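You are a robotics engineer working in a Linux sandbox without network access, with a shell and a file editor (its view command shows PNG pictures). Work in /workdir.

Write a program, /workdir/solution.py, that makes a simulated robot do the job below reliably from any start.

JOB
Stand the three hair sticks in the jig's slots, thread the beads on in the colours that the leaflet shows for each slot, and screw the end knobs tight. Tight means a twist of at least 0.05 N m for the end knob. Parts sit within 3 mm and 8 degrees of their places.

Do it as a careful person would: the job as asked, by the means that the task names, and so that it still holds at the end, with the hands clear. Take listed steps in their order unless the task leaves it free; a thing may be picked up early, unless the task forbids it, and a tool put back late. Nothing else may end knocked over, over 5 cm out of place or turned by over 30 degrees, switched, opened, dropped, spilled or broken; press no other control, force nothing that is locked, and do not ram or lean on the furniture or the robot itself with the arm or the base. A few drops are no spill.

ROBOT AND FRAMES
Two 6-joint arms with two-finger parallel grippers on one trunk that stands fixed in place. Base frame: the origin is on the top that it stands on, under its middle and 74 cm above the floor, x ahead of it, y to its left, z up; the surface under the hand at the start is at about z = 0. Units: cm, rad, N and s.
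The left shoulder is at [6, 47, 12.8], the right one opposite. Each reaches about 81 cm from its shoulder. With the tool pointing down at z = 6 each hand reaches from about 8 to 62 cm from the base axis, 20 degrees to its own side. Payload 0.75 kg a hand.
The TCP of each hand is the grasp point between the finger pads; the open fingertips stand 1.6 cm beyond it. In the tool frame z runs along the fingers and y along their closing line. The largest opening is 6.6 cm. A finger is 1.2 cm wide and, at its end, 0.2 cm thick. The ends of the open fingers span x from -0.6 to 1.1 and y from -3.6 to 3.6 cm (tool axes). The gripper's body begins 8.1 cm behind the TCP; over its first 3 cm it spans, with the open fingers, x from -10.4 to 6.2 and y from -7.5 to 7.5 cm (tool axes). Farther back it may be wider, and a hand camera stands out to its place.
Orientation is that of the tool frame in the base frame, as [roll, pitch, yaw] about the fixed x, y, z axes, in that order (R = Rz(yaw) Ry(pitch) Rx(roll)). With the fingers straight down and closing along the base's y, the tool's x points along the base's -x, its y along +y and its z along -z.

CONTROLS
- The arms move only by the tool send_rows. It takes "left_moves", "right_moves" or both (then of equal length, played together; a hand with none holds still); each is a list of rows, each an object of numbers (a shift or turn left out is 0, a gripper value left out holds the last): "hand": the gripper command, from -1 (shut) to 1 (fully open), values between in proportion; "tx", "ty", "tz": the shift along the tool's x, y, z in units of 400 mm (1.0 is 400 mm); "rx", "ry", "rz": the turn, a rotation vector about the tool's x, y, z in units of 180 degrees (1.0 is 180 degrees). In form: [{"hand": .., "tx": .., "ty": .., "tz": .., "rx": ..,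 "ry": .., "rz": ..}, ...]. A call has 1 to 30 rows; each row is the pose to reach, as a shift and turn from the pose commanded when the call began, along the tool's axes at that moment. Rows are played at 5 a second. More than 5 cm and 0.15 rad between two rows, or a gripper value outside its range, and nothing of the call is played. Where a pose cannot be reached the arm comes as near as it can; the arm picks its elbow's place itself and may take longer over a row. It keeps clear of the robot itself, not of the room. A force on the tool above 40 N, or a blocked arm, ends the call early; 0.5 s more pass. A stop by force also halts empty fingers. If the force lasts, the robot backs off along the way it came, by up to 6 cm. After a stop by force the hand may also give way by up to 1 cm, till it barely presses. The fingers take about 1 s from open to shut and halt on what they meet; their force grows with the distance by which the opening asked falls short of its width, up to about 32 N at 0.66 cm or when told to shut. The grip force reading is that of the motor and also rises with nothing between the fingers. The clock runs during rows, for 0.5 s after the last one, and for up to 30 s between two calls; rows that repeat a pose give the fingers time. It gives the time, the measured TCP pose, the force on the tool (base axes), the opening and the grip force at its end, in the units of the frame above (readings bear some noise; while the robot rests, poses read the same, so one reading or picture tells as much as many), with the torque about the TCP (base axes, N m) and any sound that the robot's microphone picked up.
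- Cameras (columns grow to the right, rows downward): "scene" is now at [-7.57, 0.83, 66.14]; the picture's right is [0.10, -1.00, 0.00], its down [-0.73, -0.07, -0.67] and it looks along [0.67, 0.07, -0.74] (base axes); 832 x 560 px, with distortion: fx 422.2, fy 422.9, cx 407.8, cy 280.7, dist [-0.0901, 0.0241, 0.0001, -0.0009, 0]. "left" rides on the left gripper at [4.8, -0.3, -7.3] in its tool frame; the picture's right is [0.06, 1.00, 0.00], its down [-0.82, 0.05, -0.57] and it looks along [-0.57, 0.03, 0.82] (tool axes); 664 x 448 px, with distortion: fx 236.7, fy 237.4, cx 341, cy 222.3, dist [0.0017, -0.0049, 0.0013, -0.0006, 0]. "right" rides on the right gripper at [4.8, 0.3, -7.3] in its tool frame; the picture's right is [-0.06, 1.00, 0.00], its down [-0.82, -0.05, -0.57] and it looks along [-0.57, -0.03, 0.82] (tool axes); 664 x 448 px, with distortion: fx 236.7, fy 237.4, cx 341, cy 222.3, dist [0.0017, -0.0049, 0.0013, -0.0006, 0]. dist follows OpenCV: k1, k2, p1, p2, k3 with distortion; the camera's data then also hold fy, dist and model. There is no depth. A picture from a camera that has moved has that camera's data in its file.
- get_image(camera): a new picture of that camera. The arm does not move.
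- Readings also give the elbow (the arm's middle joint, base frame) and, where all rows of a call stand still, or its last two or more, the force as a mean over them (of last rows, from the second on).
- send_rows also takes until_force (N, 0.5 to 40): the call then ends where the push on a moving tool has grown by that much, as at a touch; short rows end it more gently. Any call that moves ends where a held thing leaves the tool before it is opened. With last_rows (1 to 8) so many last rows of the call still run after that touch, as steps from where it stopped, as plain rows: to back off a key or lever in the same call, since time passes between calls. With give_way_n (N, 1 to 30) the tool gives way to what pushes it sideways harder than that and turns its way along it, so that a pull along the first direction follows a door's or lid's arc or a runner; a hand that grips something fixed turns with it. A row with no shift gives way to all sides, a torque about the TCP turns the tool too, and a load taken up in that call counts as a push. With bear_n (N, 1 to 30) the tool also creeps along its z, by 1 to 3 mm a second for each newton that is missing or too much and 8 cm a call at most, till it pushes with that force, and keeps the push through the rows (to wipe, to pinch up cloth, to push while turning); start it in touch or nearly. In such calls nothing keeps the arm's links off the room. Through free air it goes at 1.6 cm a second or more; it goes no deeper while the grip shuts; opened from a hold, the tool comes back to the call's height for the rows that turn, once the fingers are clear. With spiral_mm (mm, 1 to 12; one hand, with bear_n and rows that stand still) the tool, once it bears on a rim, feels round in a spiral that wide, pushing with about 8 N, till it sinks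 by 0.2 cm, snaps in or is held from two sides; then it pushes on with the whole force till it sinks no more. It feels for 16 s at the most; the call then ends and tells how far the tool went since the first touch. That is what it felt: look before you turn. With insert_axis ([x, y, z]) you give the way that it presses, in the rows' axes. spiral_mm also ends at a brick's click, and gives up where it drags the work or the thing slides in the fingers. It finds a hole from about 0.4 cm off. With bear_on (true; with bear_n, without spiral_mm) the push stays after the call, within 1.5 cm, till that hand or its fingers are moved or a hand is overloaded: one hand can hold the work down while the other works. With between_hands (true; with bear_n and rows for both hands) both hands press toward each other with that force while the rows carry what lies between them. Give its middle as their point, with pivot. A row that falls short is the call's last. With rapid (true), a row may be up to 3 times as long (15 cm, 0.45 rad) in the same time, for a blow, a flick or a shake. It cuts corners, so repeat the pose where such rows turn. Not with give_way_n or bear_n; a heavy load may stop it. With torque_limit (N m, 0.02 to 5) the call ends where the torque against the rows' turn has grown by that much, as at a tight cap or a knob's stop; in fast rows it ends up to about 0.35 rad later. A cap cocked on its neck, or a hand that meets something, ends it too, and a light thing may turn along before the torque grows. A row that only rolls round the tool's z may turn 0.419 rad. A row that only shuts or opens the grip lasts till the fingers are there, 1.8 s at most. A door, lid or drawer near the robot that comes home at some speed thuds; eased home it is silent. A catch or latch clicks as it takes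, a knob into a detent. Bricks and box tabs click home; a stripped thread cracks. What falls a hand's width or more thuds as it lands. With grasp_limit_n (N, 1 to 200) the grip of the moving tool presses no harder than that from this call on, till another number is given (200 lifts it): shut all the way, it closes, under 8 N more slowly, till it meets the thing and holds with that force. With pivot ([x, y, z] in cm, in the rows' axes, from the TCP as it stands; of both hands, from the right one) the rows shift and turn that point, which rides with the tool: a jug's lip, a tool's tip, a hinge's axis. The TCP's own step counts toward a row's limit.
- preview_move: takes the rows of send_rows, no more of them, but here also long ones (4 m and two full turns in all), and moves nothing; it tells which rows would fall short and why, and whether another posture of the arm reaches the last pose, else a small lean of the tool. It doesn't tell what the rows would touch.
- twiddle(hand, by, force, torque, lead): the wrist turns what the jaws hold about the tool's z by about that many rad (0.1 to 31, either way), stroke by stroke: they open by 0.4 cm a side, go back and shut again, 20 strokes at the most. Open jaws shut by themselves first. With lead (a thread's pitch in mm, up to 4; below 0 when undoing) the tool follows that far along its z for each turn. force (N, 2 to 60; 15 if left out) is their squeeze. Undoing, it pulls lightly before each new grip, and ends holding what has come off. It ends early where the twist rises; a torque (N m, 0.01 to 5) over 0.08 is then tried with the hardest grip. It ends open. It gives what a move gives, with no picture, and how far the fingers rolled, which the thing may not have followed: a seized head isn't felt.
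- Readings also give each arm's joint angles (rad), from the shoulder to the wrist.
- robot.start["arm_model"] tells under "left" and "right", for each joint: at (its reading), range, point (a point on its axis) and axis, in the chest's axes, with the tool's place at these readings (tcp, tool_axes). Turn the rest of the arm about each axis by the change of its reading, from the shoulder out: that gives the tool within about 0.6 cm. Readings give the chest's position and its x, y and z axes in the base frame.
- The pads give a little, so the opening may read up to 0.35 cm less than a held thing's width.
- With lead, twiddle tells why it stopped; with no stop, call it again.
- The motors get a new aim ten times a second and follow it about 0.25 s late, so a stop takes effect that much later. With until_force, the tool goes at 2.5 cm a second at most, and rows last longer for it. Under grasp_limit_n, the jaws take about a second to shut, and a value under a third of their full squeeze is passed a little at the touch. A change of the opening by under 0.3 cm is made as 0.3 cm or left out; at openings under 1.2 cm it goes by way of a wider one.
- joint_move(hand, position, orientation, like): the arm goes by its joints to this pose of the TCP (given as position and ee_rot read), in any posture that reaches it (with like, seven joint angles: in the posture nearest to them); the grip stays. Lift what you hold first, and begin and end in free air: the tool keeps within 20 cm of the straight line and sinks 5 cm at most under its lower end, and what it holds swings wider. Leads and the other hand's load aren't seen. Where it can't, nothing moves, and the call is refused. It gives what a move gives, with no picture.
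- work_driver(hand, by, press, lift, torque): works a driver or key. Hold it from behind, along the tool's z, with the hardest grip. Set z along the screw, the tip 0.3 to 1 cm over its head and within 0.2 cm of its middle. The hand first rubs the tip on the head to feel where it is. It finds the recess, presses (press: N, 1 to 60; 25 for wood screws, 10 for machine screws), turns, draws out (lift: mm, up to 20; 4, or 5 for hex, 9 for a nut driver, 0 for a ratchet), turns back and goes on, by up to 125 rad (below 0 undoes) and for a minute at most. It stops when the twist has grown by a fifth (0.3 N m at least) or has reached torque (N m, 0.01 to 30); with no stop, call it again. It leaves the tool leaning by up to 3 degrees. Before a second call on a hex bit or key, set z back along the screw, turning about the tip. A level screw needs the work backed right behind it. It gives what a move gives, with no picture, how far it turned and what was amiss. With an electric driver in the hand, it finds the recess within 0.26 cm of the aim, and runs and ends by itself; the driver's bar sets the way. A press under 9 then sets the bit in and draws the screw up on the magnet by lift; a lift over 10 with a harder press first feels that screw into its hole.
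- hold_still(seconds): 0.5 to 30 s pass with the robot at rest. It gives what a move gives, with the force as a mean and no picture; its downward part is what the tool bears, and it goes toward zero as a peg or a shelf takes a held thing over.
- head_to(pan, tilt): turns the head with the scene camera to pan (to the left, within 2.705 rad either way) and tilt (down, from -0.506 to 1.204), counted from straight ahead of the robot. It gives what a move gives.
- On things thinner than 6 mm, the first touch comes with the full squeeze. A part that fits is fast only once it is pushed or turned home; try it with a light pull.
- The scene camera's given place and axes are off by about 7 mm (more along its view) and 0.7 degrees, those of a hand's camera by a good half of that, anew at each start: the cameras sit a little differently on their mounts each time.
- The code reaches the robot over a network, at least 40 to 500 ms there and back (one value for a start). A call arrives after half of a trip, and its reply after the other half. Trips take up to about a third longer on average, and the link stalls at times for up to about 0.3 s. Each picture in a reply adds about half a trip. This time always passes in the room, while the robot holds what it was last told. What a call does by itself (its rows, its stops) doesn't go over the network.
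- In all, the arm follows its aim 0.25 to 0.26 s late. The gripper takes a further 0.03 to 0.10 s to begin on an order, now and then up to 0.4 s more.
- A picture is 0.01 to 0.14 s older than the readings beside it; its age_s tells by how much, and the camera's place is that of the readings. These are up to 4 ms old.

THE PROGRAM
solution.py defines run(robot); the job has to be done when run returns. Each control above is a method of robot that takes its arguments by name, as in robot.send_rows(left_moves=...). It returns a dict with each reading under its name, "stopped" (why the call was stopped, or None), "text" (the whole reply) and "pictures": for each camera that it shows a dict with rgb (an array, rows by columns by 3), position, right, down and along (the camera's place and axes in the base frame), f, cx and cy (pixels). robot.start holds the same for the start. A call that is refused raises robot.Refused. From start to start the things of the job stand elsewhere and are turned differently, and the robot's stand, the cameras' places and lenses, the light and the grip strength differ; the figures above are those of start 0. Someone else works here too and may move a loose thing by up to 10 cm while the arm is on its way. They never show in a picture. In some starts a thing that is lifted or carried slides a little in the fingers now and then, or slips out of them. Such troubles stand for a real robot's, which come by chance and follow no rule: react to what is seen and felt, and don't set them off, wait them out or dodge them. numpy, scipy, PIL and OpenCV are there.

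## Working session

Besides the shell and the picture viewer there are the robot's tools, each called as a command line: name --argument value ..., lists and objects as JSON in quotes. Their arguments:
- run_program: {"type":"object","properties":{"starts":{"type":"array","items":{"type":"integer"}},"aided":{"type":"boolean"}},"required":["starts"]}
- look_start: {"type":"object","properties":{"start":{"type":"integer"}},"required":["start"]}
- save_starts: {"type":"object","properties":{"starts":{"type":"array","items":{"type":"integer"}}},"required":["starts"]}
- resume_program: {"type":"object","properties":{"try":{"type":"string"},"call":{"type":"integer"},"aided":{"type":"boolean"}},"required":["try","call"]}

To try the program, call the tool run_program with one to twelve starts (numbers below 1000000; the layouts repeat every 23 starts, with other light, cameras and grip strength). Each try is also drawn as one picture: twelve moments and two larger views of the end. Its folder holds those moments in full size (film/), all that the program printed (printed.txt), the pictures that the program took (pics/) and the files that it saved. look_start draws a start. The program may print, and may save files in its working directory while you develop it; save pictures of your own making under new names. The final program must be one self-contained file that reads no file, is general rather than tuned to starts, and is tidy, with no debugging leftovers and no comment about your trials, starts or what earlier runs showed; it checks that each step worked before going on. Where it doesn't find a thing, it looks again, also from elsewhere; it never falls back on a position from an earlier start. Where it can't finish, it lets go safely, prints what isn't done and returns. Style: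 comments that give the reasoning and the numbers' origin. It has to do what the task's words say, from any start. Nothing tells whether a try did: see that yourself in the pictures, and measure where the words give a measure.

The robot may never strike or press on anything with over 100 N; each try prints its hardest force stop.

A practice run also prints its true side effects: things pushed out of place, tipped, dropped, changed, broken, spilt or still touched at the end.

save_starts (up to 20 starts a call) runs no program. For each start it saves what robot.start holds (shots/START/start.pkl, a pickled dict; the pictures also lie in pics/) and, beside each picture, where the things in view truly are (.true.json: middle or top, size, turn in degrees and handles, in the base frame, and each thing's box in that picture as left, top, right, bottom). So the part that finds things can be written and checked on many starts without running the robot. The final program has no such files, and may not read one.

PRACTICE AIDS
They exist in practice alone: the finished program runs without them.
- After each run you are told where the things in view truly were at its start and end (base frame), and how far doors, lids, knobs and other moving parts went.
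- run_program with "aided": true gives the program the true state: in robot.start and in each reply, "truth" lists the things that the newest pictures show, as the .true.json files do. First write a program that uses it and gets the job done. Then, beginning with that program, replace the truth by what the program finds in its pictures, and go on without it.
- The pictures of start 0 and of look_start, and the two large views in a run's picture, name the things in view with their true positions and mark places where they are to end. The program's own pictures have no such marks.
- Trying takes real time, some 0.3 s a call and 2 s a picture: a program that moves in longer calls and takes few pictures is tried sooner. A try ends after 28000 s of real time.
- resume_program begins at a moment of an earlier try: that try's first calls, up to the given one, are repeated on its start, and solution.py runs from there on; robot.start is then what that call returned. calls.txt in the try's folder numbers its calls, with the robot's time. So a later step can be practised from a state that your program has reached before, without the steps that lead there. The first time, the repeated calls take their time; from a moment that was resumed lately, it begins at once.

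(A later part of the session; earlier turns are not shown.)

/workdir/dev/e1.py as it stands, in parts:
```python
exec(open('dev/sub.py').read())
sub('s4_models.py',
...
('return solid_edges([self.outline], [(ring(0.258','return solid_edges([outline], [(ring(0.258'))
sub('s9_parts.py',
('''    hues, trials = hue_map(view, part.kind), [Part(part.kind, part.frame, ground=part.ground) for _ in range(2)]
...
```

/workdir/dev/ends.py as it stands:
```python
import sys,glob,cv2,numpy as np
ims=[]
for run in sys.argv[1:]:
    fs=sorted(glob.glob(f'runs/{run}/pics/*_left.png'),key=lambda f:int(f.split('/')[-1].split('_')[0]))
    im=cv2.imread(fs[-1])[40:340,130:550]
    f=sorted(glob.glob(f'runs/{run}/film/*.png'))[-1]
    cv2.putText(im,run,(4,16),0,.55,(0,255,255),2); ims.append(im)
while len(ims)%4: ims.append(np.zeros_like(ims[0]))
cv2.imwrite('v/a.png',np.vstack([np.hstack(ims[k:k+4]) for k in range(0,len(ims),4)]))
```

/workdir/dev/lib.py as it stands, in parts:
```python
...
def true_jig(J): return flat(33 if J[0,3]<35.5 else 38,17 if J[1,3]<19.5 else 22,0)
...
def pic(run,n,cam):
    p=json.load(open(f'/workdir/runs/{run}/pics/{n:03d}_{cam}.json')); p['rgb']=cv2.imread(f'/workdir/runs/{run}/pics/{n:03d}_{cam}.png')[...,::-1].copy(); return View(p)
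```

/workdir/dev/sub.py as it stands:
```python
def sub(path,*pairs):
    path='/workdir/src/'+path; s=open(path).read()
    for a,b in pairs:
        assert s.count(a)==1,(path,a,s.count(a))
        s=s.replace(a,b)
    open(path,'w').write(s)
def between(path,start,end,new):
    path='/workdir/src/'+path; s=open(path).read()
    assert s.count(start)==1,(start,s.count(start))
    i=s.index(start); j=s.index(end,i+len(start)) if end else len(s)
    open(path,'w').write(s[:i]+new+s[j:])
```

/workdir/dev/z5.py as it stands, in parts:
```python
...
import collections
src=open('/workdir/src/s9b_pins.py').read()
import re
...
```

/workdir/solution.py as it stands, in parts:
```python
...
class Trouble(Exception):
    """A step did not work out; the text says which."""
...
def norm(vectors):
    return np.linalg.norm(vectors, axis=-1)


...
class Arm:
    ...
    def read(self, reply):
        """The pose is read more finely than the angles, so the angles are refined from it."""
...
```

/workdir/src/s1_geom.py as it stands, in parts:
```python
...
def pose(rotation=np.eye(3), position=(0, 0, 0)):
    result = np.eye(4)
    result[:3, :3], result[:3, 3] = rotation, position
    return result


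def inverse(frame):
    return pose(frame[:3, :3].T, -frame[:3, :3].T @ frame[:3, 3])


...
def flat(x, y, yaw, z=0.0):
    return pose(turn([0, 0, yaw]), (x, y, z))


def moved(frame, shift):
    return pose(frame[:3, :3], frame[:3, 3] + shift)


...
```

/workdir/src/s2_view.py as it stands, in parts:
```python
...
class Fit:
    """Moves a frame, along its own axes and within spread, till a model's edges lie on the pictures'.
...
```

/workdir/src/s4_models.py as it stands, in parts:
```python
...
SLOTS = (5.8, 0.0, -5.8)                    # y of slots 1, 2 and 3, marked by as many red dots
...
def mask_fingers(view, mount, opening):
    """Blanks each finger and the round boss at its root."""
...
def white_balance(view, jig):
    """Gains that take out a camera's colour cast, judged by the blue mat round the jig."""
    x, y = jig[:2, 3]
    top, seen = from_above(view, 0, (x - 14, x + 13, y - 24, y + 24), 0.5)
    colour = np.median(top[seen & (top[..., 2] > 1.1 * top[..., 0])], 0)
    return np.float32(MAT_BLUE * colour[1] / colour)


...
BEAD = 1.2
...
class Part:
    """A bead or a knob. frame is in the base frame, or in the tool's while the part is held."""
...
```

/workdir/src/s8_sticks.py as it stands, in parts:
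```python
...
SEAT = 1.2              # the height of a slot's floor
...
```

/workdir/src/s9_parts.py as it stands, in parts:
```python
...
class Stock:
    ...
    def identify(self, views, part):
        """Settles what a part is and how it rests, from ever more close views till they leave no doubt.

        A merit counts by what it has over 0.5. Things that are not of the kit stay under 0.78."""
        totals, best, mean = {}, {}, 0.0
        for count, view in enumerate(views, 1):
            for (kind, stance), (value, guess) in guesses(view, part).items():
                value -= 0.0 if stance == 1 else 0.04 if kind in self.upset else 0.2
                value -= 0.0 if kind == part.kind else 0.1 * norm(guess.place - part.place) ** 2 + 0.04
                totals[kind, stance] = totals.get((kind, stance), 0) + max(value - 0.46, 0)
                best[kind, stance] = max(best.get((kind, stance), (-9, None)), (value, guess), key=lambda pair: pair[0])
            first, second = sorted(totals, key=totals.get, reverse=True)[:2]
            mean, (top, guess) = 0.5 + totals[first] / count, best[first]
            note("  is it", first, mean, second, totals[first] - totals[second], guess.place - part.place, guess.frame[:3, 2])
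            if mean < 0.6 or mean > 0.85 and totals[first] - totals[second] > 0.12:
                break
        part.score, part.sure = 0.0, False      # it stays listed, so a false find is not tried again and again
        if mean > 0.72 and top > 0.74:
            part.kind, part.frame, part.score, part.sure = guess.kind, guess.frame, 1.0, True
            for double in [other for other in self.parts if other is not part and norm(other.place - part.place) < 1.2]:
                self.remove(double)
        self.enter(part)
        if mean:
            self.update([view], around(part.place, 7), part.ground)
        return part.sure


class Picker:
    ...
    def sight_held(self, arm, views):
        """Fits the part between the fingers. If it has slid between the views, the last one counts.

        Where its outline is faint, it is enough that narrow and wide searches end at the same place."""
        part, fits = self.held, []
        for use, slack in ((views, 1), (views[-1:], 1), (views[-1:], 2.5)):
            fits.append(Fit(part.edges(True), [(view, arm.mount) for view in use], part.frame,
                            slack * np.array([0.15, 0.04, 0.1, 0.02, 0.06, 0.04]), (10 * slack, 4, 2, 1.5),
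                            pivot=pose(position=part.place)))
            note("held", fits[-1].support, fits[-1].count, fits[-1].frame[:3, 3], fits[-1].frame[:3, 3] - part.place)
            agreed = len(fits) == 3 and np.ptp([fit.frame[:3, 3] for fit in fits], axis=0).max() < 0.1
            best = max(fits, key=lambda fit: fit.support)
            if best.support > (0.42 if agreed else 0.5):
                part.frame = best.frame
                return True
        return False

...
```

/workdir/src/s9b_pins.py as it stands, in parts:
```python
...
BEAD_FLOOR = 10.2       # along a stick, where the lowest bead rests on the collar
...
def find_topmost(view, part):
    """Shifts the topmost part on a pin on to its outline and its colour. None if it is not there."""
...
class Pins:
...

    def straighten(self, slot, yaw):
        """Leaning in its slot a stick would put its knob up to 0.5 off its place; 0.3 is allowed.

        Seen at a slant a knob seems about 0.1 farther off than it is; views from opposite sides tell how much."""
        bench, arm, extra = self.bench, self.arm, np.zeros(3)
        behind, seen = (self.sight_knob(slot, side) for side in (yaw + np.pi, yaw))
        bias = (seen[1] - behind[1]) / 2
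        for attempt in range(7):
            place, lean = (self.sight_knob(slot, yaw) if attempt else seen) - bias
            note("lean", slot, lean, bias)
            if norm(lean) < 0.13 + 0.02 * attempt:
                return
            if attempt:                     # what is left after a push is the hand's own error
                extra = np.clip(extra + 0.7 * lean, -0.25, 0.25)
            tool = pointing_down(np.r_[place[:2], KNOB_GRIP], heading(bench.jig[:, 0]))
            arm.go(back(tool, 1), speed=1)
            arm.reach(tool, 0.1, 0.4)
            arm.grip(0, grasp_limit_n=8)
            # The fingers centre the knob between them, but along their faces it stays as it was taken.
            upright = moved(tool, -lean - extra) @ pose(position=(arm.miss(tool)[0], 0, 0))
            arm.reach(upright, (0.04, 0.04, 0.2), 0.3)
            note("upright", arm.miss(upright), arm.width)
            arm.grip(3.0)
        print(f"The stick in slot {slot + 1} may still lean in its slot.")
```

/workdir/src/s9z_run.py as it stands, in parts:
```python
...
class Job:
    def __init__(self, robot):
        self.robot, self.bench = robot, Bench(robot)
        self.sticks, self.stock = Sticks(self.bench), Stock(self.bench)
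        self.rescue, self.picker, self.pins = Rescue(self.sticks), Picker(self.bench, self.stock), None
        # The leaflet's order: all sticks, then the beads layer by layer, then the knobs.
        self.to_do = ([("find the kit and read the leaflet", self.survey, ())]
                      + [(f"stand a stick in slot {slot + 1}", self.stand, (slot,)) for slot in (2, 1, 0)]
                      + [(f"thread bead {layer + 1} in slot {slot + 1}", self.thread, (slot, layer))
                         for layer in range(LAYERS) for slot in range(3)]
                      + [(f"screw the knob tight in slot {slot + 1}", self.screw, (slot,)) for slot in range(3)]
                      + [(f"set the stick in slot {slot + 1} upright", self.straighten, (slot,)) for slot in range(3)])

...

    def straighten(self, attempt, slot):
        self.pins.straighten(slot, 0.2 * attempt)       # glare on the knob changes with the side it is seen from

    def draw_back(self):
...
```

```bash
cd /workdir; cat > dev/e2.py <<'E'
exec(open('dev/sub.py').read())
sub('s9_parts.py',
('''        if mean > 0.72 and top > 0.74:
''','''        enough = 0.72 - 0.02 * min(part.failures, 5)        # with nothing better found, it gets the benefit of the doubt
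        if mean > enough and top > enough + 0.02:
'''))
sub('s9b_pins.py',
('''    def straighten(self, slot, yaw):
        """Leaning in its slot a stick would put its knob up to 0.5 off its place; 0.3 is allowed.

        Seen at a slant''','''    def straighten(self, slot, yaw, allowed):
        """Pushes a knob that is farther off than allowed over its slot. Returns whether it had to.

        Seen at a slant'''),
('''            if norm(lean) < 0.13 + 0.02 * attempt:
                return
''','''            if norm(lean) < (0.13 + 0.02 * attempt if attempt else allowed):
                return attempt > 0
'''),
('''        print(f"The stick in slot {slot + 1} may still lean in its slot.")
''','''        return True
'''))
sub('s9z_run.py',
('''[(f"set the stick in slot {slot + 1} upright", self.straighten, (slot,)) for slot in range(3)])''',
 '''[("set the sticks upright in their slots", self.straighten, ())])'''),
('''    def straighten(self, attempt, slot):
        self.pins.straighten(slot, 0.2 * attempt)       # glare on the knob changes with the side it is seen from
''','''    def straighten(self, attempt):
        """Leaning in its slot a stick would put its knob up to 0.5 off its place; 0.3 is allowed.

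        One that stands balanced may tip again later, so rounds go on till one finds nothing to do."""
        yaw = 0.2 * attempt                 # glare on a knob changes with the side it is seen from
        for allowed in (0.13, 0.21, 0.23, 0.25, 0.27):
            if not any([self.pins.straighten(slot, yaw, allowed) for slot in range(3)]):
                return
        raise Trouble("a stick keeps leaning")
'''))
E
python dev/e2.py; python dev/build.py; awk 'length>120' solution.py; cp solution.py hist/built_c.py; md5sum solution.py; cat src/s8_sticks.py
```

```text
unused attrs set()
unused consts ['INTER_LINEAR', 'MORPH_BLACKHAT', 'MORPH_CLOSE', 'BORDER_REPLICATE']
2419 lines; long: []
        enough = 0.72 - 0.02 * min(part.failures, 5)        # with nothing better found, it gets the benefit of the doubt
7f7536a3d36eebfe5732afc8e71ff767  solution.py


# ---------------------------------------------------------------- standing the sticks

SEAT = 1.2              # the height of a slot's floor


def stick_points(spot, radius=0.3, top=16.4):
    return np.vstack([post_points(*spot[:2], radius, top), post_points(*spot[:2], 0.7, 11.2)[:18]])


def stick_line(stick):
    return apply(stick, np.linspace(0, STICK_LENGTH, 21)[:, None] * UP)


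def find_collar(view, stick, reach):
    """Shifts a standing stick to the roundest brass spot near its collar. Gives a score to 0.5 too."""
    collar, cell = apply(stick, (0, 0, COLLAR)), 0.05
    box = around(collar, reach + 1.2)
    brass = brassiness(from_above(view, collar[2], box, cell)[0])
    score = blurred(brass, 0.4 / cell) - 0.7 * blurred(brass, 0.8 / cell)
    shifts = np.moveaxis(np.indices(score.shape), 0, -1) * cell + box[::2] - collar[:2]
    best = np.unravel_index((score * np.exp(-0.25 * (norm(shifts) / reach) ** 2)).argmax(), score.shape)
    return moved(stick, np.r_[shifts[best], 0]), score[best]


def find_point(views, mount, held):
    """Swings the held stick about its collar till the blade's outline lies on the edges.

    The blade is a mirror and fades into any one background, but it stays put in all the views."""
    def evidence(pixels, normals):
        return np.mean([contrast(view, pixels, 0.8 * normals) for view in views], 0)

    view, frame = views[0], inverse(mount) @ held
    points, pixels, normals = solid_edges([BLADE], spacing=1.0, held=True)(view, frame)
    points, pixels, normals = select(points[:, 2] < 5, points, pixels, normals)
    lever, end = 1 - points[:, 2:] / COLLAR, points[:, 2] < 1.3
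    along, across = (view.project(points + lever * way, frame) - pixels for way in 0.1 * held[:2, :3])
    shifts = np.array(list(itertools.product(np.arange(-0.7, 0.7, 0.02), np.arange(-0.2, 0.21, 0.02))))
    trials = pixels + 10 * (shifts[:, :1, None] * along + shifts[:, 1:, None] * across)
    # The long sides fit at any shift along the blade; the point is where they end.
    found, beyond = evidence(trials, normals), evidence(trials[:, end] + 4 * unit(along[0]), normals[end])
    score = found[:, ~end].mean(1) + (found[:, end] - beyond).mean(1)
    collar, point = apply(held, (0, 0, COLLAR)), held[:3, 3] + np.r_[shifts[score.argmax()], 0]
    note("point", shifts[score.argmax()], score.max())
    return pose(swing(held[:3, 2], collar - point) @ held[:3, :3], point)


def blade_width(view, stick):
    """The direction across the blade that the head's picture shows, and the blade's width that way.

    The blade is the one narrow stripe near its expected place that hides the mat's blue."""
    across, gap = unit(np.cross(UP, (inverse(stick) @ view.camera[:, 3])[:3])), 0.025
    along, offsets, stripes = np.linspace(1.5, 7, 25)[:, None], np.arange(-3.2, 3.2, gap), []
    for slope in np.arange(-0.15, 0.15, 0.006):
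        points = along[..., None] * UP + (offsets + slope * (along - 4.5))[..., None] * across
        blue = sample(view.image, view.project(apply(stick, points))) @ [-1, 0, 1]
        mat = 0.9 * np.percentile(blue, 80)
        hidden = np.float32(np.clip((mat - blue) / (mat + 10), 0, 1))
        stripes.append(cv2.morphologyEx(hidden, cv2.MORPH_TOPHAT, np.ones((1, int(1.25 / gap)))))
    score = ndimage.gaussian_filter1d(np.mean(stripes, 1) ** 3, 0.3 / gap, axis=1) * (np.abs(offsets) < 1.8)
    best, middle = np.unravel_index(score.argmax(), score.shape)
    return across, gap * np.median(stripes[best][:, np.abs(offsets - offsets[middle]) < 0.65].sum(1))


class Sticks:
    """Takes the sticks from their rack, by the collar, and stands them in the slots."""

    def __init__(self, bench):
        self.bench, self.arm, self.room = bench, bench.left, bench.room
        self.rack, self.mouths, self.home = None, [], None          # home: the mouth of the present stick's hole
        self.held = None                    # the pose in the tool frame of the stick being carried

    def find(self, view):
        score, self.rack = find_rack(view, (12, 58, -5, 56))
        note("rack", score, self.rack[:2, 3], heading(self.rack[:, 0]))
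        if score < 0.3:
            return False
        self.room.add_ledge("rack foot", self.rack, (8.2, 3.2, 1.0))
        self.room.add_ledge("rack", self.rack, (7.4, 1.4, RACK_TOP))
        self.mouths = list(apply(self.rack, [(x, 0, RACK_TOP) for x in (RACK_PITCH, 0, -RACK_PITCH)]))      # by slot
        for slot, mouth in enumerate(self.mouths):
            self.room.things["racked", slot] = stick_points(mouth)
        return True

    def sight(self, stick, reach):
        """The pose of a standing stick whose collar is within reach of where it is expected."""
        view = self.bench.look(self.arm)
        stick, brass = find_collar(view, stick, reach)
        fit = Fit(solid_edges(BRASS_WORK, COLLAR_RIM), [(view, view.camera)], stick, [0.1, 0.1, 0.08, 0.04, 0.04, 0],
                  (12, 5, 3, 1.5), brass_inside, stick @ pose(position=(0, 0, COLLAR)))
        note("stick", fit.support, fit.count, brass, apply(fit.frame, (0, 0, COLLAR)), fit.frame[:3, 2])
        if fit.support < 0.2 or brass < 0.15:
            raise Trouble("no stick is where it should be")
        return fit.frame

    def hold(self, held):
        self.held = moved(held, [0, -apply(held, (0, 0, COLLAR))[1], 0])        # the fingers centre it
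        self.bench.load = stick_line(self.held)

    def release(self):
        self.arm.grip(2.6)
        self.held, self.bench.load = None, ()

    def pick(self, slot):
        """Takes a slot's stick from its hole in the rack. Returns False if it is not there."""
        bench, arm = self.bench, self.arm
        row = heading(self.rack[:, 0])
        yaw = row - np.copysign(0.35, row)     # the fingers close across the row, the camera looks a little past it
        self.home = self.mouths[slot]
        stick = flat(*self.home[:2], 0, RACK_FLOOR)
        self.room.things["racked", slot] = stick_points(self.home)

        def above(height):
            level = pointing_down((0, 0, 0), yaw)[:3, :3]
            tool = pose(swing(UP, stick[:3, 2]) @ level, apply(stick, (0, 0, COLLAR)))
            return tool @ pose(position=(-0.2, 0, -0.75 - height))

        bench.travel(arm, above(9), 2.8)
        try:
            stick = self.sight(stick, 1.5)
            arm.go(above(8), speed=1)
            arm.go(above(3), speed=1.5)
            stick = self.sight(stick, 0.6)
        except Trouble:
            del self.room.things["racked", slot]
            return False
        self.home[:2] = apply(stick, (0, 0, RACK_TOP - RACK_FLOOR))[:2]
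        arm.go(above(1), speed=0.7)
        arm.reach(above(0), 0.2, 0.5)
        held = inverse(arm.tool()) @ stick
        arm.grip(0, grasp_limit_n=200)
        note("grip", arm.width, arm.squeeze)
        if not arm.holds(1.2):
            arm.grip(2.8)
            raise Trouble("the fingers missed the stick's collar")
        self.hold(held)
        del self.room.things["racked", slot]
        arm.go(moved(arm.tool(), 6.5 * UP), speed=1.5, free=False)
        return True

    def find_turn(self):
        """Rolls the stick before the head's camera; the blade's changing width tells how it is turned."""
        bench, arm = self.bench, self.arm
        eye = bench.face_jig()
        middle = eye + 30 * unit(apply(bench.jig, (-10, -6, 0)) - eye)          # with the bare mat behind it
        bench.travel(arm, back(pointing_down(middle, heading(middle - arm.shoulder), 0.9), 6))
        seen = []
        for roll in arm.command[5] + np.radians(np.arange(-82.5, 83, 15)):
            arm.roll(roll, 0.3)
            seen.append(blade_width(bench.look(), arm.tool() @ self.held))
        across, widths = (np.array(x) for x in zip(*seen))
        yaws = np.radians(range(180))
        misfit = [np.std(np.ptp(across @ turn(yaw * UP) @ SECTION.T, axis=1) - widths) for yaw in yaws]
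        note("turn", int(np.argmin(misfit)), min(misfit), widths)
        if min(misfit) > 0.1:               # the widths themselves scatter by 0.17 over half a turn
            raise Trouble("the blade was not made out")
        self.held = self.held @ flat(0, 0, yaws[np.argmin(misfit)])

    def fit_held(self, views):
        """Fits the brass work in the hand. The stick may have slid along the fingers since last seen."""
        fits = []
        for slide in (0, -0.7, 0.6, -1.4):
            start = moved(self.held, slide * UP)
            fits.append(Fit(solid_edges(BRASS_WORK, COLLAR_RIM, 3, True), [(view, self.arm.mount) for view in views],
                            start, [0.2, 0.1, 0.25, 0.06, 0.04, 0], (28, 10, 4, 2, 1.5), brass_inside,
                            start @ pose(position=(0, 0, COLLAR))))
            if fits[-1].support > 0.65:
                break
        fit = max(fits, key=lambda fit: fit.support)
        note("held", [fit.support for fit in fits], apply(fit.frame, (0, 0, COLLAR)), fit.frame[:3, 3])
        if fit.support < 0.45:
            raise Trouble("the stick was not made out in the hand")
        return fit.frame

    def measure(self):
        """The dark blade's point shows only against a light ground, so it is carried across the jig."""
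        bench, arm, views = self.bench, self.arm, []
        for x in np.linspace(-9, 4, 6):
            bench.travel(arm, pointing_down(apply(bench.jig, (x, 7, 19.5))))
            views.append(bench.look(arm))
        self.held = find_point(views, arm.mount, self.fit_held(views))

    def insert(self, slot):
        """Lowers the blade into a slot, which takes it from 0.15 cm off. Returns whether it is in.

        The soft arm lags its command when the point lands beside the slot."""
        bench, arm = self.bench, self.arm
        mouth = bench.jig @ flat(0, SLOTS[slot], 0, BLOCK[2])
        if (mouth @ inverse(self.held))[:3, 1] @ bench.jig[:3, 1] < 0:
            self.held = self.held @ flat(0, 0, np.pi)

        def at(height, aside=0.0):
            return mouth @ pose(position=(aside, 0, height)) @ inverse(self.held)

        bench.travel(arm, at(2.5))
        arm.go(at(1.5), speed=0.5)
        mouth = inverse(bench.drift(bench.look(arm))) @ mouth
        for aside in (0, 0.12, -0.12, 0.25, -0.25):
            arm.go(at(0.9, aside), speed=0.5)
            arm.reach(at(0.3, aside), (0.05, 0.05, 0.15), 0.4)
            for height in (-0.35, -0.7):
                arm.go(at(height, aside), speed=0.5, free=False)
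            note("  peck", aside, arm.miss(at(-0.7, aside)))
            if arm.miss(at(-0.7, aside))[2] > -0.5:
                for height in (-1.2, -2, -3, -3.7, -4.3):
                    arm.go(at(height, aside), speed=0.5, free=False)
                    if arm.miss(at(height, aside))[2] < -1.5:
                        break
                point = (inverse(mouth) @ arm.tool() @ self.fit_held([bench.look(arm)]))[:3, 3]
                note("  depth", arm.miss(at(height, aside)), point)
                if point[2] < -2 and norm(point[:2]) < 0.8:
                    return True
                break
        arm.go(moved(arm.tool(), (at(2.5)[2, 3] - arm.tool()[2, 3]) * UP), speed=1, free=False)
        return False

    def is_standing(self, slot):
        bench, stick = self.bench, self.bench.jig @ flat(0, SLOTS[slot], 0, SEAT)
        self.room.things["stood", slot] = stick_points(stick[:3, 3])
        bench.travel(self.arm, pointing_down(apply(stick, (0, 0, STICK_LENGTH + 3.5)), heading(stick[:, 0])), 2.6)
        view = bench.look(self.arm)
        tip, score = find_tip(view, stick, PLAY)
        brass = find_collar(view, leant(stick, tip), 0.3)[1]
        note("standing", score, brass)
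        if score < 0.2 or brass < 0.2:
            del self.room.things["stood", slot]
        return ("stood", slot) in self.room.things

    def stand(self, slot):
        """With the stick in the hand."""
        self.find_turn()
        self.measure()
        if not self.insert(slot):
            raise Trouble("the blade did not go into the slot")
        self.release()
        self.arm.go(moved(self.arm.tool(), 8.5 * UP), speed=2)
```

```bash
cd /workdir; python - <<'E'
exec(open('dev/sub.py').read())
sub('s9_parts.py',('''        # with nothing better found, it gets the benefit of the doubt''','''        # a last hope gets the benefit of the doubt'''))
E
python dev/build.py; awk 'length>120' solution.py; cp solution.py hist/built_c.py; md5sum solution.py
```

```text
unused attrs set()
unused consts ['MORPH_BLACKHAT', 'BORDER_REPLICATE', 'MORPH_CLOSE', 'INTER_LINEAR']
2419 lines; long: []
82956f30c33a92a6bf0b1e80fde99ade  solution.py
```

run_program --starts '[127,128,129,130,131,132,133,142]'

```text
start 127: the program ran to its end; ended at 1879 s after 951 calls; force stops 0; side effects: none; picture: runs/049_start127/film.png
truly, at the start (base frame, cm): hair stick middle [19.1, 45.6, 8.6], turned -83.0 degrees; green bead middle [43.9, 23.2, 0.6], turned 142.0 degrees; white bead middle [21.5, 27.6, 0.6], turned 59.0 degrees; pink bead middle [39.8, 3.7, 0.6], turned 159.0 degrees; white bead middle [16.1, 26.7, 0.6], turned 32.0 degrees; hair stick middle [24.1, 44.3, 8.6], turned -97.0 degrees; blue bead middle [21.6, 18.4, 0.6], turned 178.0 degrees; yellow bead middle [34.9, -6.7, 0.6], turned -168.0 degrees; blue bead middle [23.6, 35.5, 0.6], turned -161.0 degrees; white bead middle [21.1, -3.2, 0.6], turned 78.0 degrees; hair stick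 middle [28.2, 43.2, 8.6], turned -38.0 degrees; pink bead middle [16.0, 13.2, 0.6], turned -36.0 degrees; green bead middle [30.1, 29.9, 0.6], turned -56.0 degrees; yellow bead middle [44.7, 16.9, 0.6], turned 78.0 degrees; pink bead middle [28.3, 33.8, 0.6], turned -117.0 degrees; end knob middle [41.6, 8.3, 0.7], turned -74.0 degrees
truly, at the end (base frame, cm): hair stick middle [32.9, 11.2, 9.0], turned -90.0 degrees; green bead middle [32.8, 11.2, 13.2], turned -92.0 degrees; white bead middle [33.0, 22.9, 13.2], turned 95.0 degrees; pink bead middle [32.9, 11.2, 12.0], turned -158.0 degrees; white bead middle [33.1, 17.1, 15.6], turned 88.0 degrees; hair stick middle [33.1, 17.0, 9.0], turned -92.0 degrees; blue bead middle [33.1, 17.0, 12.0], turned -127.0 degrees; yellow bead middle [33.1, 17.0, 13.2], turned -112.0 degrees; blue bead middle [33.1, 17.0, 14.4], turned -131.0 degrees; white bead middle [33.1, 22.9, 15.6], turned 145.0 degrees; hair stick middle [33.0, 22.8, 9.0], turned -91.0 degrees; pink bead middle [32.9, 11.2, 15.6], turned 30.0 degrees; green bead middle [33.0, 22.9, 12.0], turned 177.0 degrees; yellow bead middle [32.9, 11.2, 14.4], turned -77.0 degrees; pink bead middle [33.0, 22.9, 14.4], turned -89.0 degrees; end knob middle [33.0, 22.9, 16.9], turned -40.0 degrees
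The job is done.

start 128: the program ran to its end; ended at 1988 s after 1012 calls; force stops 0; side effects: none; picture: runs/049_start128/film.png
truly, at the start (base frame, cm): hair stick middle [31.4, 31.4, 8.6], turned -37.0 degrees; green bead middle [32.4, -0.3, 0.6], turned 39.0 degrees; white bead middle [31.4, 11.3, 0.6], turned 73.0 degrees; pink bead middle [46.9, -6.0, 0.6], turned -15.0 degrees; white bead middle [46.2, 27.6, 0.6], turned 127.0 degrees; hair stick middle [35.3, 33.8, 8.6], turned -102.0 degrees; blue bead middle [24.5, 37.9, 0.6], turned 63.0 degrees; yellow bead middle [34.4, -7.3, 0.6], turned 132.0 degrees; blue bead middle [26.8, 17.8, 0.6], turned 178.0 degrees; white bead middle [53.7, -10.0, 0.6], turned 91.0 degrees; hair stick middle [39.6, 36.2, 8.6], turned 8.0 degrees; pink bead middle [47.5, 32.9, 0.6], turned 162.0 degrees; green bead middle [17.3, 22.5, 0.6], turned -136.0 degrees; yellow bead middle [48.0, 18.0, 0.6], turned -79.0 degrees; pink bead middle [24.6, 23.4, 0.6], turned -150.0 degrees; end knob middle [40.3, 1.1, 0.7], turned -97.0 degrees
truly, at the end (base frame, cm): hair stick middle [38.0, 11.1, 9.0], turned -90.0 degrees; green bead middle [38.0, 11.1, 13.2], turned 99.0 degrees; white bead middle [38.1, 22.8, 15.6], turned -141.0 degrees; pink bead middle [38.1, 22.8, 14.4], turned 117.0 degrees; white bead middle [38.1, 22.8, 13.2], turned 144.0 degrees; hair stick middle [38.0, 17.0, 9.0], turned -91.0 degrees; blue bead middle [37.9, 17.1, 14.4], turned 117.0 degrees; yellow bead middle [38.0, 11.0, 14.4], turned 40.0 degrees; blue bead middle [37.9, 17.1, 12.0], turned -123.0 degrees; white bead middle [37.9, 17.0, 15.6], turned -93.0 degrees; hair stick middle [38.0, 22.8, 9.0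], turned 89.0 degrees; pink bead middle [38.0, 11.1, 12.0], turned -164.0 degrees; green bead middle [38.1, 22.8, 12.0], turned -85.0 degrees; yellow bead middle [37.9, 17.1, 13.2], turned -37.0 degrees; pink bead middle [38.0, 11.0, 15.6], turned -83.0 degrees; end knob middle [38.0, 11.1, 16.9], turned -40.0 degrees
The job is done.

start 129: the program ran to its end; ended at 1565 s after 992 calls; force stops 0; side effects: none; picture: runs/049_start129/film.png
truly, at the start (base frame, cm): hair stick middle [29.6, 32.3, 8.6], turned -62.0 degrees; green bead middle [23.5, 27.4, 0.6], turned -21.0 degrees; white bead middle [25.2, 20.2, 0.6], turned 82.0 degrees; pink bead middle [22.5, 4.7, 0.6], turned 163.0 degrees; white bead middle [23.0, 31.2, 0.6], turned 165.0 degrees; hair stick middle [34.1, 32.9, 8.6], turned -127.0 degrees; blue bead middle [44.3, 19.7, 0.6], turned 100.0 degrees; yellow bead middle [42.5, -5.9, 0.6], turned 150.0 degrees; blue bead middle [41.3, 15.5, 0.6], turned 147.0 degrees; white bead middle [37.3, -5.7, 0.6], turned 3.0 degrees; hair stick middle [39.0, 33.2, 8.6], turned -17.0 degrees; pink bead middle [16.5, 17.5, 0.6], turned -24.0 degrees; green bead middle [36.1, 3.8, 0.6], turned -61.0 degrees; yellow bead middle [42.0, 10.9, 0.6], turned 95.0 degrees; pink bead middle [22.8, 11.2, 0.6], turned -29.0 degrees; end knob middle [40.5, 7.5, 0.7], turned -72.0 degrees
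truly, at the end (base frame, cm): hair stick middle [32.9, 11.2, 9.0], turned -90.0 degrees; green bead middle [32.9, 11.2, 13.2], turned 88.0 degrees; white bead middle [33.1, 17.0, 15.6], turned -112.0 degrees; pink bead middle [33.1, 22.9, 14.4], turned -138.0 degrees; white bead middle [33.1, 22.9, 13.2], turned 155.0 degrees; hair stick middle [33.1, 17.0, 9.0], turned -90.0 degrees; blue bead middle [33.1, 17.0, 12.0], turned -128.0 degrees; yellow bead middle [32.9, 11.3, 14.4], turned -95.0 degrees; blue bead middle [33.1, 17.0, 14.4], turned 99.0 degrees; white bead middle [33.1, 22.9, 15.6], turned -158.0 degrees; hair stick middle [33.0, 22.8, 9.0], turned -92.0 degrees; pink bead middle [32.9, 11.3, 15.6], turned 46.0 degrees; green bead middle [33.0, 22.8, 12.0], turned -5.0 degrees; yellow bead middle [33.1, 17.1, 13.2], turned -143.0 degrees; pink bead middle [32.9, 11.3, 12.0], turned 42.0 degrees; end knob middle [33.1, 22.8, 16.9], turned -97.0 degrees
The job is done.

start 130: the program ran to its end; ended at 1775 s after 1083 calls; force stops 0; side effects: none; picture: runs/049_start130/film.png
truly, at the start (base frame, cm): hair stick middle [26.9, 41.0, 8.6], turned -83.0 degrees; green bead middle [21.9, 1.1, 0.6], turned -32.0 degrees; white bead middle [23.1, 24.2, 0.6], turned 134.0 degrees; pink bead middle [32.9, -5.6, 0.6], turned 115.0 degrees; white bead middle [18.2, 28.4, 0.6], turned -40.0 degrees; hair stick middle [31.4, 39.9, 8.6], turned -148.0 degrees; blue bead middle [36.8, 31.7, 0.6], turned 119.0 degrees; yellow bead middle [49.3, -9.2, 0.6], turned 171.0 degrees; blue bead middle [23.1, 10.7, 0.6], turned -168.0 degrees; white bead middle [52.6, -5.0, 0.6], turned 98.0 degrees; hair stick middle [36.1, 38.5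, 8.6], turned -38.0 degrees; pink bead middle [42.0, 3.7, 0.6], turned -37.0 degrees; green bead middle [17.5, 7.4, 0.6], turned 180.0 degrees; yellow bead middle [44.2, 48.4, 0.6], turned -52.0 degrees; pink bead middle [23.1, 31.6, 0.6], turned -163.0 degrees; end knob middle [38.3, 4.0, 0.7], turned -100.0 degrees
truly, at the end (base frame, cm): hair stick middle [33.0, 11.2, 9.0], turned -91.0 degrees; green bead middle [32.9, 11.2, 13.2], turned -3.0 degrees; white bead middle [33.1, 22.9, 13.2], turned -169.0 degrees; pink bead middle [33.1, 22.9, 14.4], turned -83.0 degrees; white bead middle [33.1, 22.9, 15.6], turned 16.0 degrees; hair stick middle [33.0, 17.0, 9.0], turned -91.0 degrees; blue bead middle [32.9, 17.1, 12.0], turned 54.0 degrees; yellow bead middle [32.9, 17.0, 13.2], turned -170.0 degrees; blue bead middle [32.9, 17.0, 14.4], turned -130.0 degrees; white bead middle [32.9, 17.1, 15.6], turned 70.0 degrees; hair stick middle [33.0, 22.8, 9.0], turned -90.0 degrees; pink bead middle [32.9, 11.2, 12.0], turned 8.0 degrees; green bead middle [33.0, 22.9, 12.0], turned -91.0 degrees; yellow bead middle [32.9, 11.2, 14.4], turned -61.0 degrees; pink bead middle [32.9, 11.2, 15.6], turned -155.0 degrees; end knob middle [33.1, 22.9, 16.9], turned -65.0 degrees
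The job is done.

start 131: the program ran to its end; ended at 1530 s after 995 calls; force stops 0; side effects: none; picture: runs/049_start131/film.png
truly, at the start (base frame, cm): hair stick middle [28.0, 44.2, 8.6], turned -61.0 degrees; green bead middle [26.1, 14.4, 0.6], turned 19.0 degrees; white bead middle [18.8, 9.2, 0.6], turned -143.0 degrees; pink bead middle [46.1, 9.7, 0.6], turned -93.0 degrees; white bead middle [24.0, 26.8, 0.6], turned -69.0 degrees; hair stick middle [32.5, 44.9, 8.6], turned -126.0 degrees; blue bead middle [41.0, 8.0, 0.6], turned 165.0 degrees; yellow bead middle [43.8, -8.8, 0.6], turned 42.0 degrees; blue bead middle [18.2, 34.8, 0.6], turned 179.0 degrees; white bead middle [23.3, 3.3, 0.6], turned 168.0 degrees; hair stick middle [37.4, 45.3, 8.6], turned -16.0 degrees; pink bead middle [45.3, 21.0, 0.6], turned 130.0 degrees; green bead middle [18.3, 16.3, 0.6], turned 165.0 degrees; yellow bead middle [23.0, 18.5, 0.6], turned 35.0 degrees; pink bead middle [35.4, 32.0, 0.6], turned -91.0 degrees; end knob middle [42.5, 15.7, 0.7], turned -63.0 degrees
truly, at the end (base frame, cm): hair stick middle [33.0, 11.1, 9.0], turned -91.0 degrees; green bead middle [33.0, 11.0, 13.2], turned -180.0 degrees; white bead middle [32.8, 17.1, 15.6], turned -53.0 degrees; pink bead middle [33.0, 11.0, 15.6], turned -5.0 degrees; white bead middle [33.1, 22.8, 13.2], turned 13.0 degrees; hair stick middle [32.9, 17.0, 9.0], turned -88.0 degrees; blue bead middle [32.8, 17.1, 14.4], turned -168.0 degrees; yellow bead middle [33.0, 11.1, 14.4], turned 122.0 degrees; blue bead middle [32.9, 17.1, 12.0], turned -111.0 degrees; white bead middle [33.1, 22.8, 15.6], turned -110.0 degrees; hair stick middle [33.0, 22.8, 9.0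], turned -92.0 degrees; pink bead middle [33.1, 22.8, 14.4], turned -137.0 degrees; green bead middle [33.0, 22.8, 12.0], turned -73.0 degrees; yellow bead middle [32.8, 17.1, 13.2], turned 107.0 degrees; pink bead middle [33.0, 11.1, 12.0], turned -34.0 degrees; end knob middle [33.1, 22.8, 16.9], turned -29.0 degrees
The job is done.

start 132: the program ran to its end; ended at 1631 s after 934 calls; force stops 0; side effects: none; picture: runs/049_start132/film.png
truly, at the start (base frame, cm): hair stick middle [35.1, 41.1, 8.6], turned -82.0 degrees; green bead middle [10.5, 14.4, 0.6], turned -159.0 degrees; white bead middle [23.4, 50.0, 0.6], turned 163.0 degrees; pink bead middle [37.8, 4.5, 0.6], turned 125.0 degrees; white bead middle [20.9, 39.7, 0.6], turned -170.0 degrees; hair stick middle [39.6, 40.2, 8.6], turned -147.0 degrees; blue bead middle [23.4, 16.9, 0.6], turned -40.0 degrees; yellow bead middle [23.7, -2.1, 0.6], turned 4.0 degrees; blue bead middle [43.2, 13.0, 0.6], turned -22.0 degrees; white bead middle [43.3, 1.4, 0.6], turned -8.0 degrees; hair stick middle [44.3, 38.8, 8.6], turned -37.0 degrees; pink bead middle [20.8, 24.7, 0.6], turned -103.0 degrees; green bead middle [22.0, 43.8, 0.6], turned -91.0 degrees; yellow bead middle [40.1, 31.3, 0.6], turned 79.0 degrees; pink bead middle [15.4, 28.0, 0.6], turned 161.0 degrees; end knob middle [34.6, 10.2, 0.7], turned -88.0 degrees
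truly, at the end (base frame, cm): hair stick middle [33.0, 16.2, 9.0], turned -90.0 degrees; green bead middle [33.0, 27.8, 12.0], turned -102.0 degrees; white bead middle [32.9, 22.0, 15.6], turned 117.0 degrees; pink bead middle [33.0, 16.2, 12.0], turned -175.0 degrees; white bead middle [32.9, 27.7, 15.6], turned 145.0 degrees; hair stick middle [32.9, 22.0, 9.0], turned -92.0 degrees; blue bead middle [32.8, 22.0, 12.0], turned -3.0 degrees; yellow bead middle [32.9, 22.0, 13.2], turned 71.0 degrees; blue bead middle [32.9, 22.0, 14.4], turned 46.0 degrees; white bead middle [33.0, 27.7, 13.2], turned 32.0 degrees; hair stick middle [33.0, 27.8, 9.0], turned -90.0 degrees; pink bead middle [33.0, 27.7, 14.4], turned -59.0 degrees; green bead middle [33.0, 16.1, 13.2], turned -89.0 degrees; yellow bead middle [32.9, 16.1, 14.4], turned 92.0 degrees; pink bead middle [32.9, 16.1, 15.6], turned -146.0 degrees; end knob middle [32.8, 22.0, 16.9], turned -54.0 degrees
While trying to thread bead 1 in slot 1: the green part is no longer in place.
The job is done.

start 133: the program ran to its end; ended at 1645 s after 977 calls; force stops 0; side effects: none; picture: runs/049_start133/film.png
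truly, at the start (base frame, cm): hair stick middle [19.6, 37.6, 8.6], turned -91.0 degrees; green bead middle [44.1, 23.9, 0.6], turned -9.0 degrees; white bead middle [19.0, 14.7, 0.6], turned -136.0 degrees; pink bead middle [22.4, 2.1, 0.6], turned 109.0 degrees; white bead middle [35.3, 2.4, 0.6], turned 34.0 degrees; hair stick middle [23.9, 35.9, 8.6], turned -156.0 degrees; blue bead middle [17.0, 9.4, 0.6], turned 157.0 degrees; yellow bead middle [21.3, -3.5, 0.6], turned -116.0 degrees; blue bead middle [40.6, 28.9, 0.6], turned 135.0 degrees; white bead middle [43.0, -9.4, 0.6], turned 8.0 degrees; hair stick middle [28.3, 33.8, 8.6], turned -46.0 degrees; pink bead middle [35.0, 36.2, 0.6], turned -171.0 degrees; green bead middle [25.4, 24.8, 0.6], turned 156.0 degrees; yellow bead middle [25.5, 49.4, 0.6], turned -166.0 degrees; pink bead middle [26.2, 13.4, 0.6], turned -8.0 degrees; end knob middle [45.8, 13.8, 0.7], turned -95.0 degrees
truly, at the end (base frame, cm): hair stick middle [33.1, 11.2, 9.0], turned -90.0 degrees; green bead middle [33.1, 22.8, 12.0], turned 98.0 degrees; white bead middle [33.1, 22.8, 15.6], turned -64.0 degrees; pink bead middle [33.1, 11.3, 15.6], turned 180.0 degrees; white bead middle [33.1, 22.9, 13.2], turned 104.0 degrees; hair stick middle [32.9, 17.0, 9.0], turned -91.0 degrees; blue bead middle [32.9, 17.0, 14.4], turned -120.0 degrees; yellow bead middle [32.9, 17.0, 13.2], turned -41.0 degrees; blue bead middle [32.9, 17.0, 12.0], turned 122.0 degrees; white bead middle [32.9, 17.0, 15.6], turned 127.0 degrees; hair stick middle [33.1, 22.8, 9.0], turned -90.0 degrees; pink bead middle [33.1, 11.3, 12.0], turned -169.0 degrees; green bead middle [33.1, 11.3, 13.2], turned 18.0 degrees; yellow bead middle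 [33.1, 11.3, 14.4], turned -150.0 degrees; pink bead middle [33.1, 22.9, 14.4], turned 153.0 degrees; end knob middle [32.9, 17.0, 16.9], turned -32.0 degrees
While trying to thread bead 3 in slot 3: the yellow part is no longer in place.
While trying to thread bead 3 in slot 3: no clear way for the left hand to [36.6 17.5 18.8].
The job is done.

start 142: the program ran to its end; ended at 1496 s after 947 calls; force stops 0; side effects: none; picture: runs/049_start142/film.png
truly, at the start (base frame, cm): hair stick middle [28.9, 39.6, 8.6], turned -68.0 degrees; green bead middle [42.5, 13.0, 0.6], turned -93.0 degrees; white bead middle [24.9, 8.4, 0.6], turned -78.0 degrees; pink bead middle [28.9, -2.2, 0.6], turned 28.0 degrees; white bead middle [42.7, 18.6, 0.6], turned 171.0 degrees; hair stick middle [33.4, 39.8, 8.6], turned -133.0 degrees; blue bead middle [41.0, 9.3, 0.6], turned -76.0 degrees; yellow bead middle [24.6, -7.2, 0.6], turned 152.0 degrees; blue bead middle [25.5, 32.4, 0.6], turned -150.0 degrees; white bead middle [37.9, 1.8, 0.6], turned -89.0 degrees; hair stick middle [38.3, 39.7, 8.6], turned -23.0 degrees; pink bead middle [34.7, 29.9, 0.6], turned 17.0 degrees; green bead middle [19.0, -0.7, 0.6], turned 71.0 degrees; yellow bead middle [26.0, 47.3, 0.6], turned 129.0 degrees; pink bead middle [40.2, 25.4, 0.6], turned 153.0 degrees; end knob middle [43.5, 3.1, 0.7], turned -98.0 degrees
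truly, at the end (base frame, cm): hair stick middle [33.0, 11.2, 9.0], turned -90.0 degrees; green bead middle [33.0, 23.0, 12.0], turned -9.0 degrees; white bead middle [33.1, 23.0, 15.6], turned 49.0 degrees; pink bead middle [32.9, 11.3, 15.6], turned 99.0 degrees; white bead middle [33.1, 17.0, 15.6], turned -90.0 degrees; hair stick middle [33.0, 17.0, 9.0], turned -91.0 degrees; blue bead middle [33.1, 17.1, 12.0], turned -108.0 degrees; yellow bead middle [33.0, 17.0, 13.2], turned 144.0 degrees; blue bead middle [33.1, 17.0, 14.4], turned -48.0 degrees; white bead middle [33.1, 23.0, 13.2], turned -34.0 degrees; hair stick middle [33.0, 22.9, 9.0], turned -91.0 degrees; pink bead middle [33.1, 23.0, 14.4], turned -34.0 degrees; green bead middle [33.0, 11.3, 13.2], turned 179.0 degrees; yellow bead middle [33.0, 11.3, 14.4], turned 130.0 degrees; pink bead middle [33.1, 11.2, 12.0], turned -8.0 degrees; end knob middle [33.0, 17.0, 16.9], turned 85.0 degrees
While trying to find the kit and read the leaflet: the right arm fell short.
While trying to thread bead 3 in slot 3: the bead did not slide down the pin.
The job is done.
```

```bash
cd /workdir; ls runs | tail -12 | tr '\n' ' '; python dev/ends.py 049_start127 049_start128 049_start129 049_start130 049_start131 049_start132 049_start133 049_start142; cat > dev/k15.py <<'E'
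# each knob's place, from the last two opposite views over it, with the camera placed by the jig itself
exec(open('/workdir/dev/lib.py').read())
import os
def note(*a): pass
mount=pose(Rotation.from_matrix(np.transpose([[0.06,1,0],[-.82,.05,-.57],[-.57,.03,.82]])).as_matrix(),(4.8,-.3,-7.3))
for run in sys.argv[1:]:
    ns=sorted(int(os.path.basename(f).split('_')[0]) for f in glob.glob(f'runs/{run}/pics/*_left.png'))[-6:]
    V=[pic(run,n,'left') for n in ns]; c=np.mean([v.camera[:2,3] for v in V],0)
    J=true_jig(flat(*c,0)); out=[]
    for k,v in enumerate(V):
        mask_fingers(v,mount,3.0); tcp=pose(position=(v.camera@inverse(mount))[:3,3])
        best=max((Fit(jig_edges,[(v,v.camera)],moved(J,s),[1,1,1,.04,.04,.04],(30,12,5,3,1.5,1.5),pivot=tcp) for s in [(0,0,0)]*2+[(1,0,0),(-1,0,0),(0,1,0),(0,-1,0),(0,0,1.5),(0,0,-1.5)]),key=lambda f:f.support)
        v.camera=J@inverse(best.frame)@v.camera; v.image*=white_balance(v,J)
        knob=Part('knob',J@flat(0,SLOTS[k//2],0,SEAT+BEAD_FLOOR+BEAD*4.5)); p=find_topmost(v,knob)
        out.append(np.full(3,np.nan) if p is None or best.support<.7 else p-knob.place)
    m=np.reshape(out,(3,2,3)).mean(1); print(run,'knob off (mm):',(10*norm(m[:,:2])).round(1))
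E
python dev/k15.py $(ls runs | grep ^049)
```

```text
046_start125 046_start126 047_start119 047_start124 049_start127 049_start128 049_start129 049_start130 049_start131 049_start132 049_start133 049_start142 049_start127 knob off (mm): [1.5 1.3 0.6]
049_start128 knob off (mm): [0.7 0.8 1.6]
049_start129 knob off (mm): [0.6 0.6 1.7]
049_start130 knob off (mm): [1.1 0.6 0.4]
049_start131 knob off (mm): [1.  1.3 2.2]
049_start132 knob off (mm): [0.3 1.9 0.5]
049_start133 knob off (mm): [1.5 1.1 1.3]
049_start142 knob off (mm): [1.7 0.8 0.6]
```

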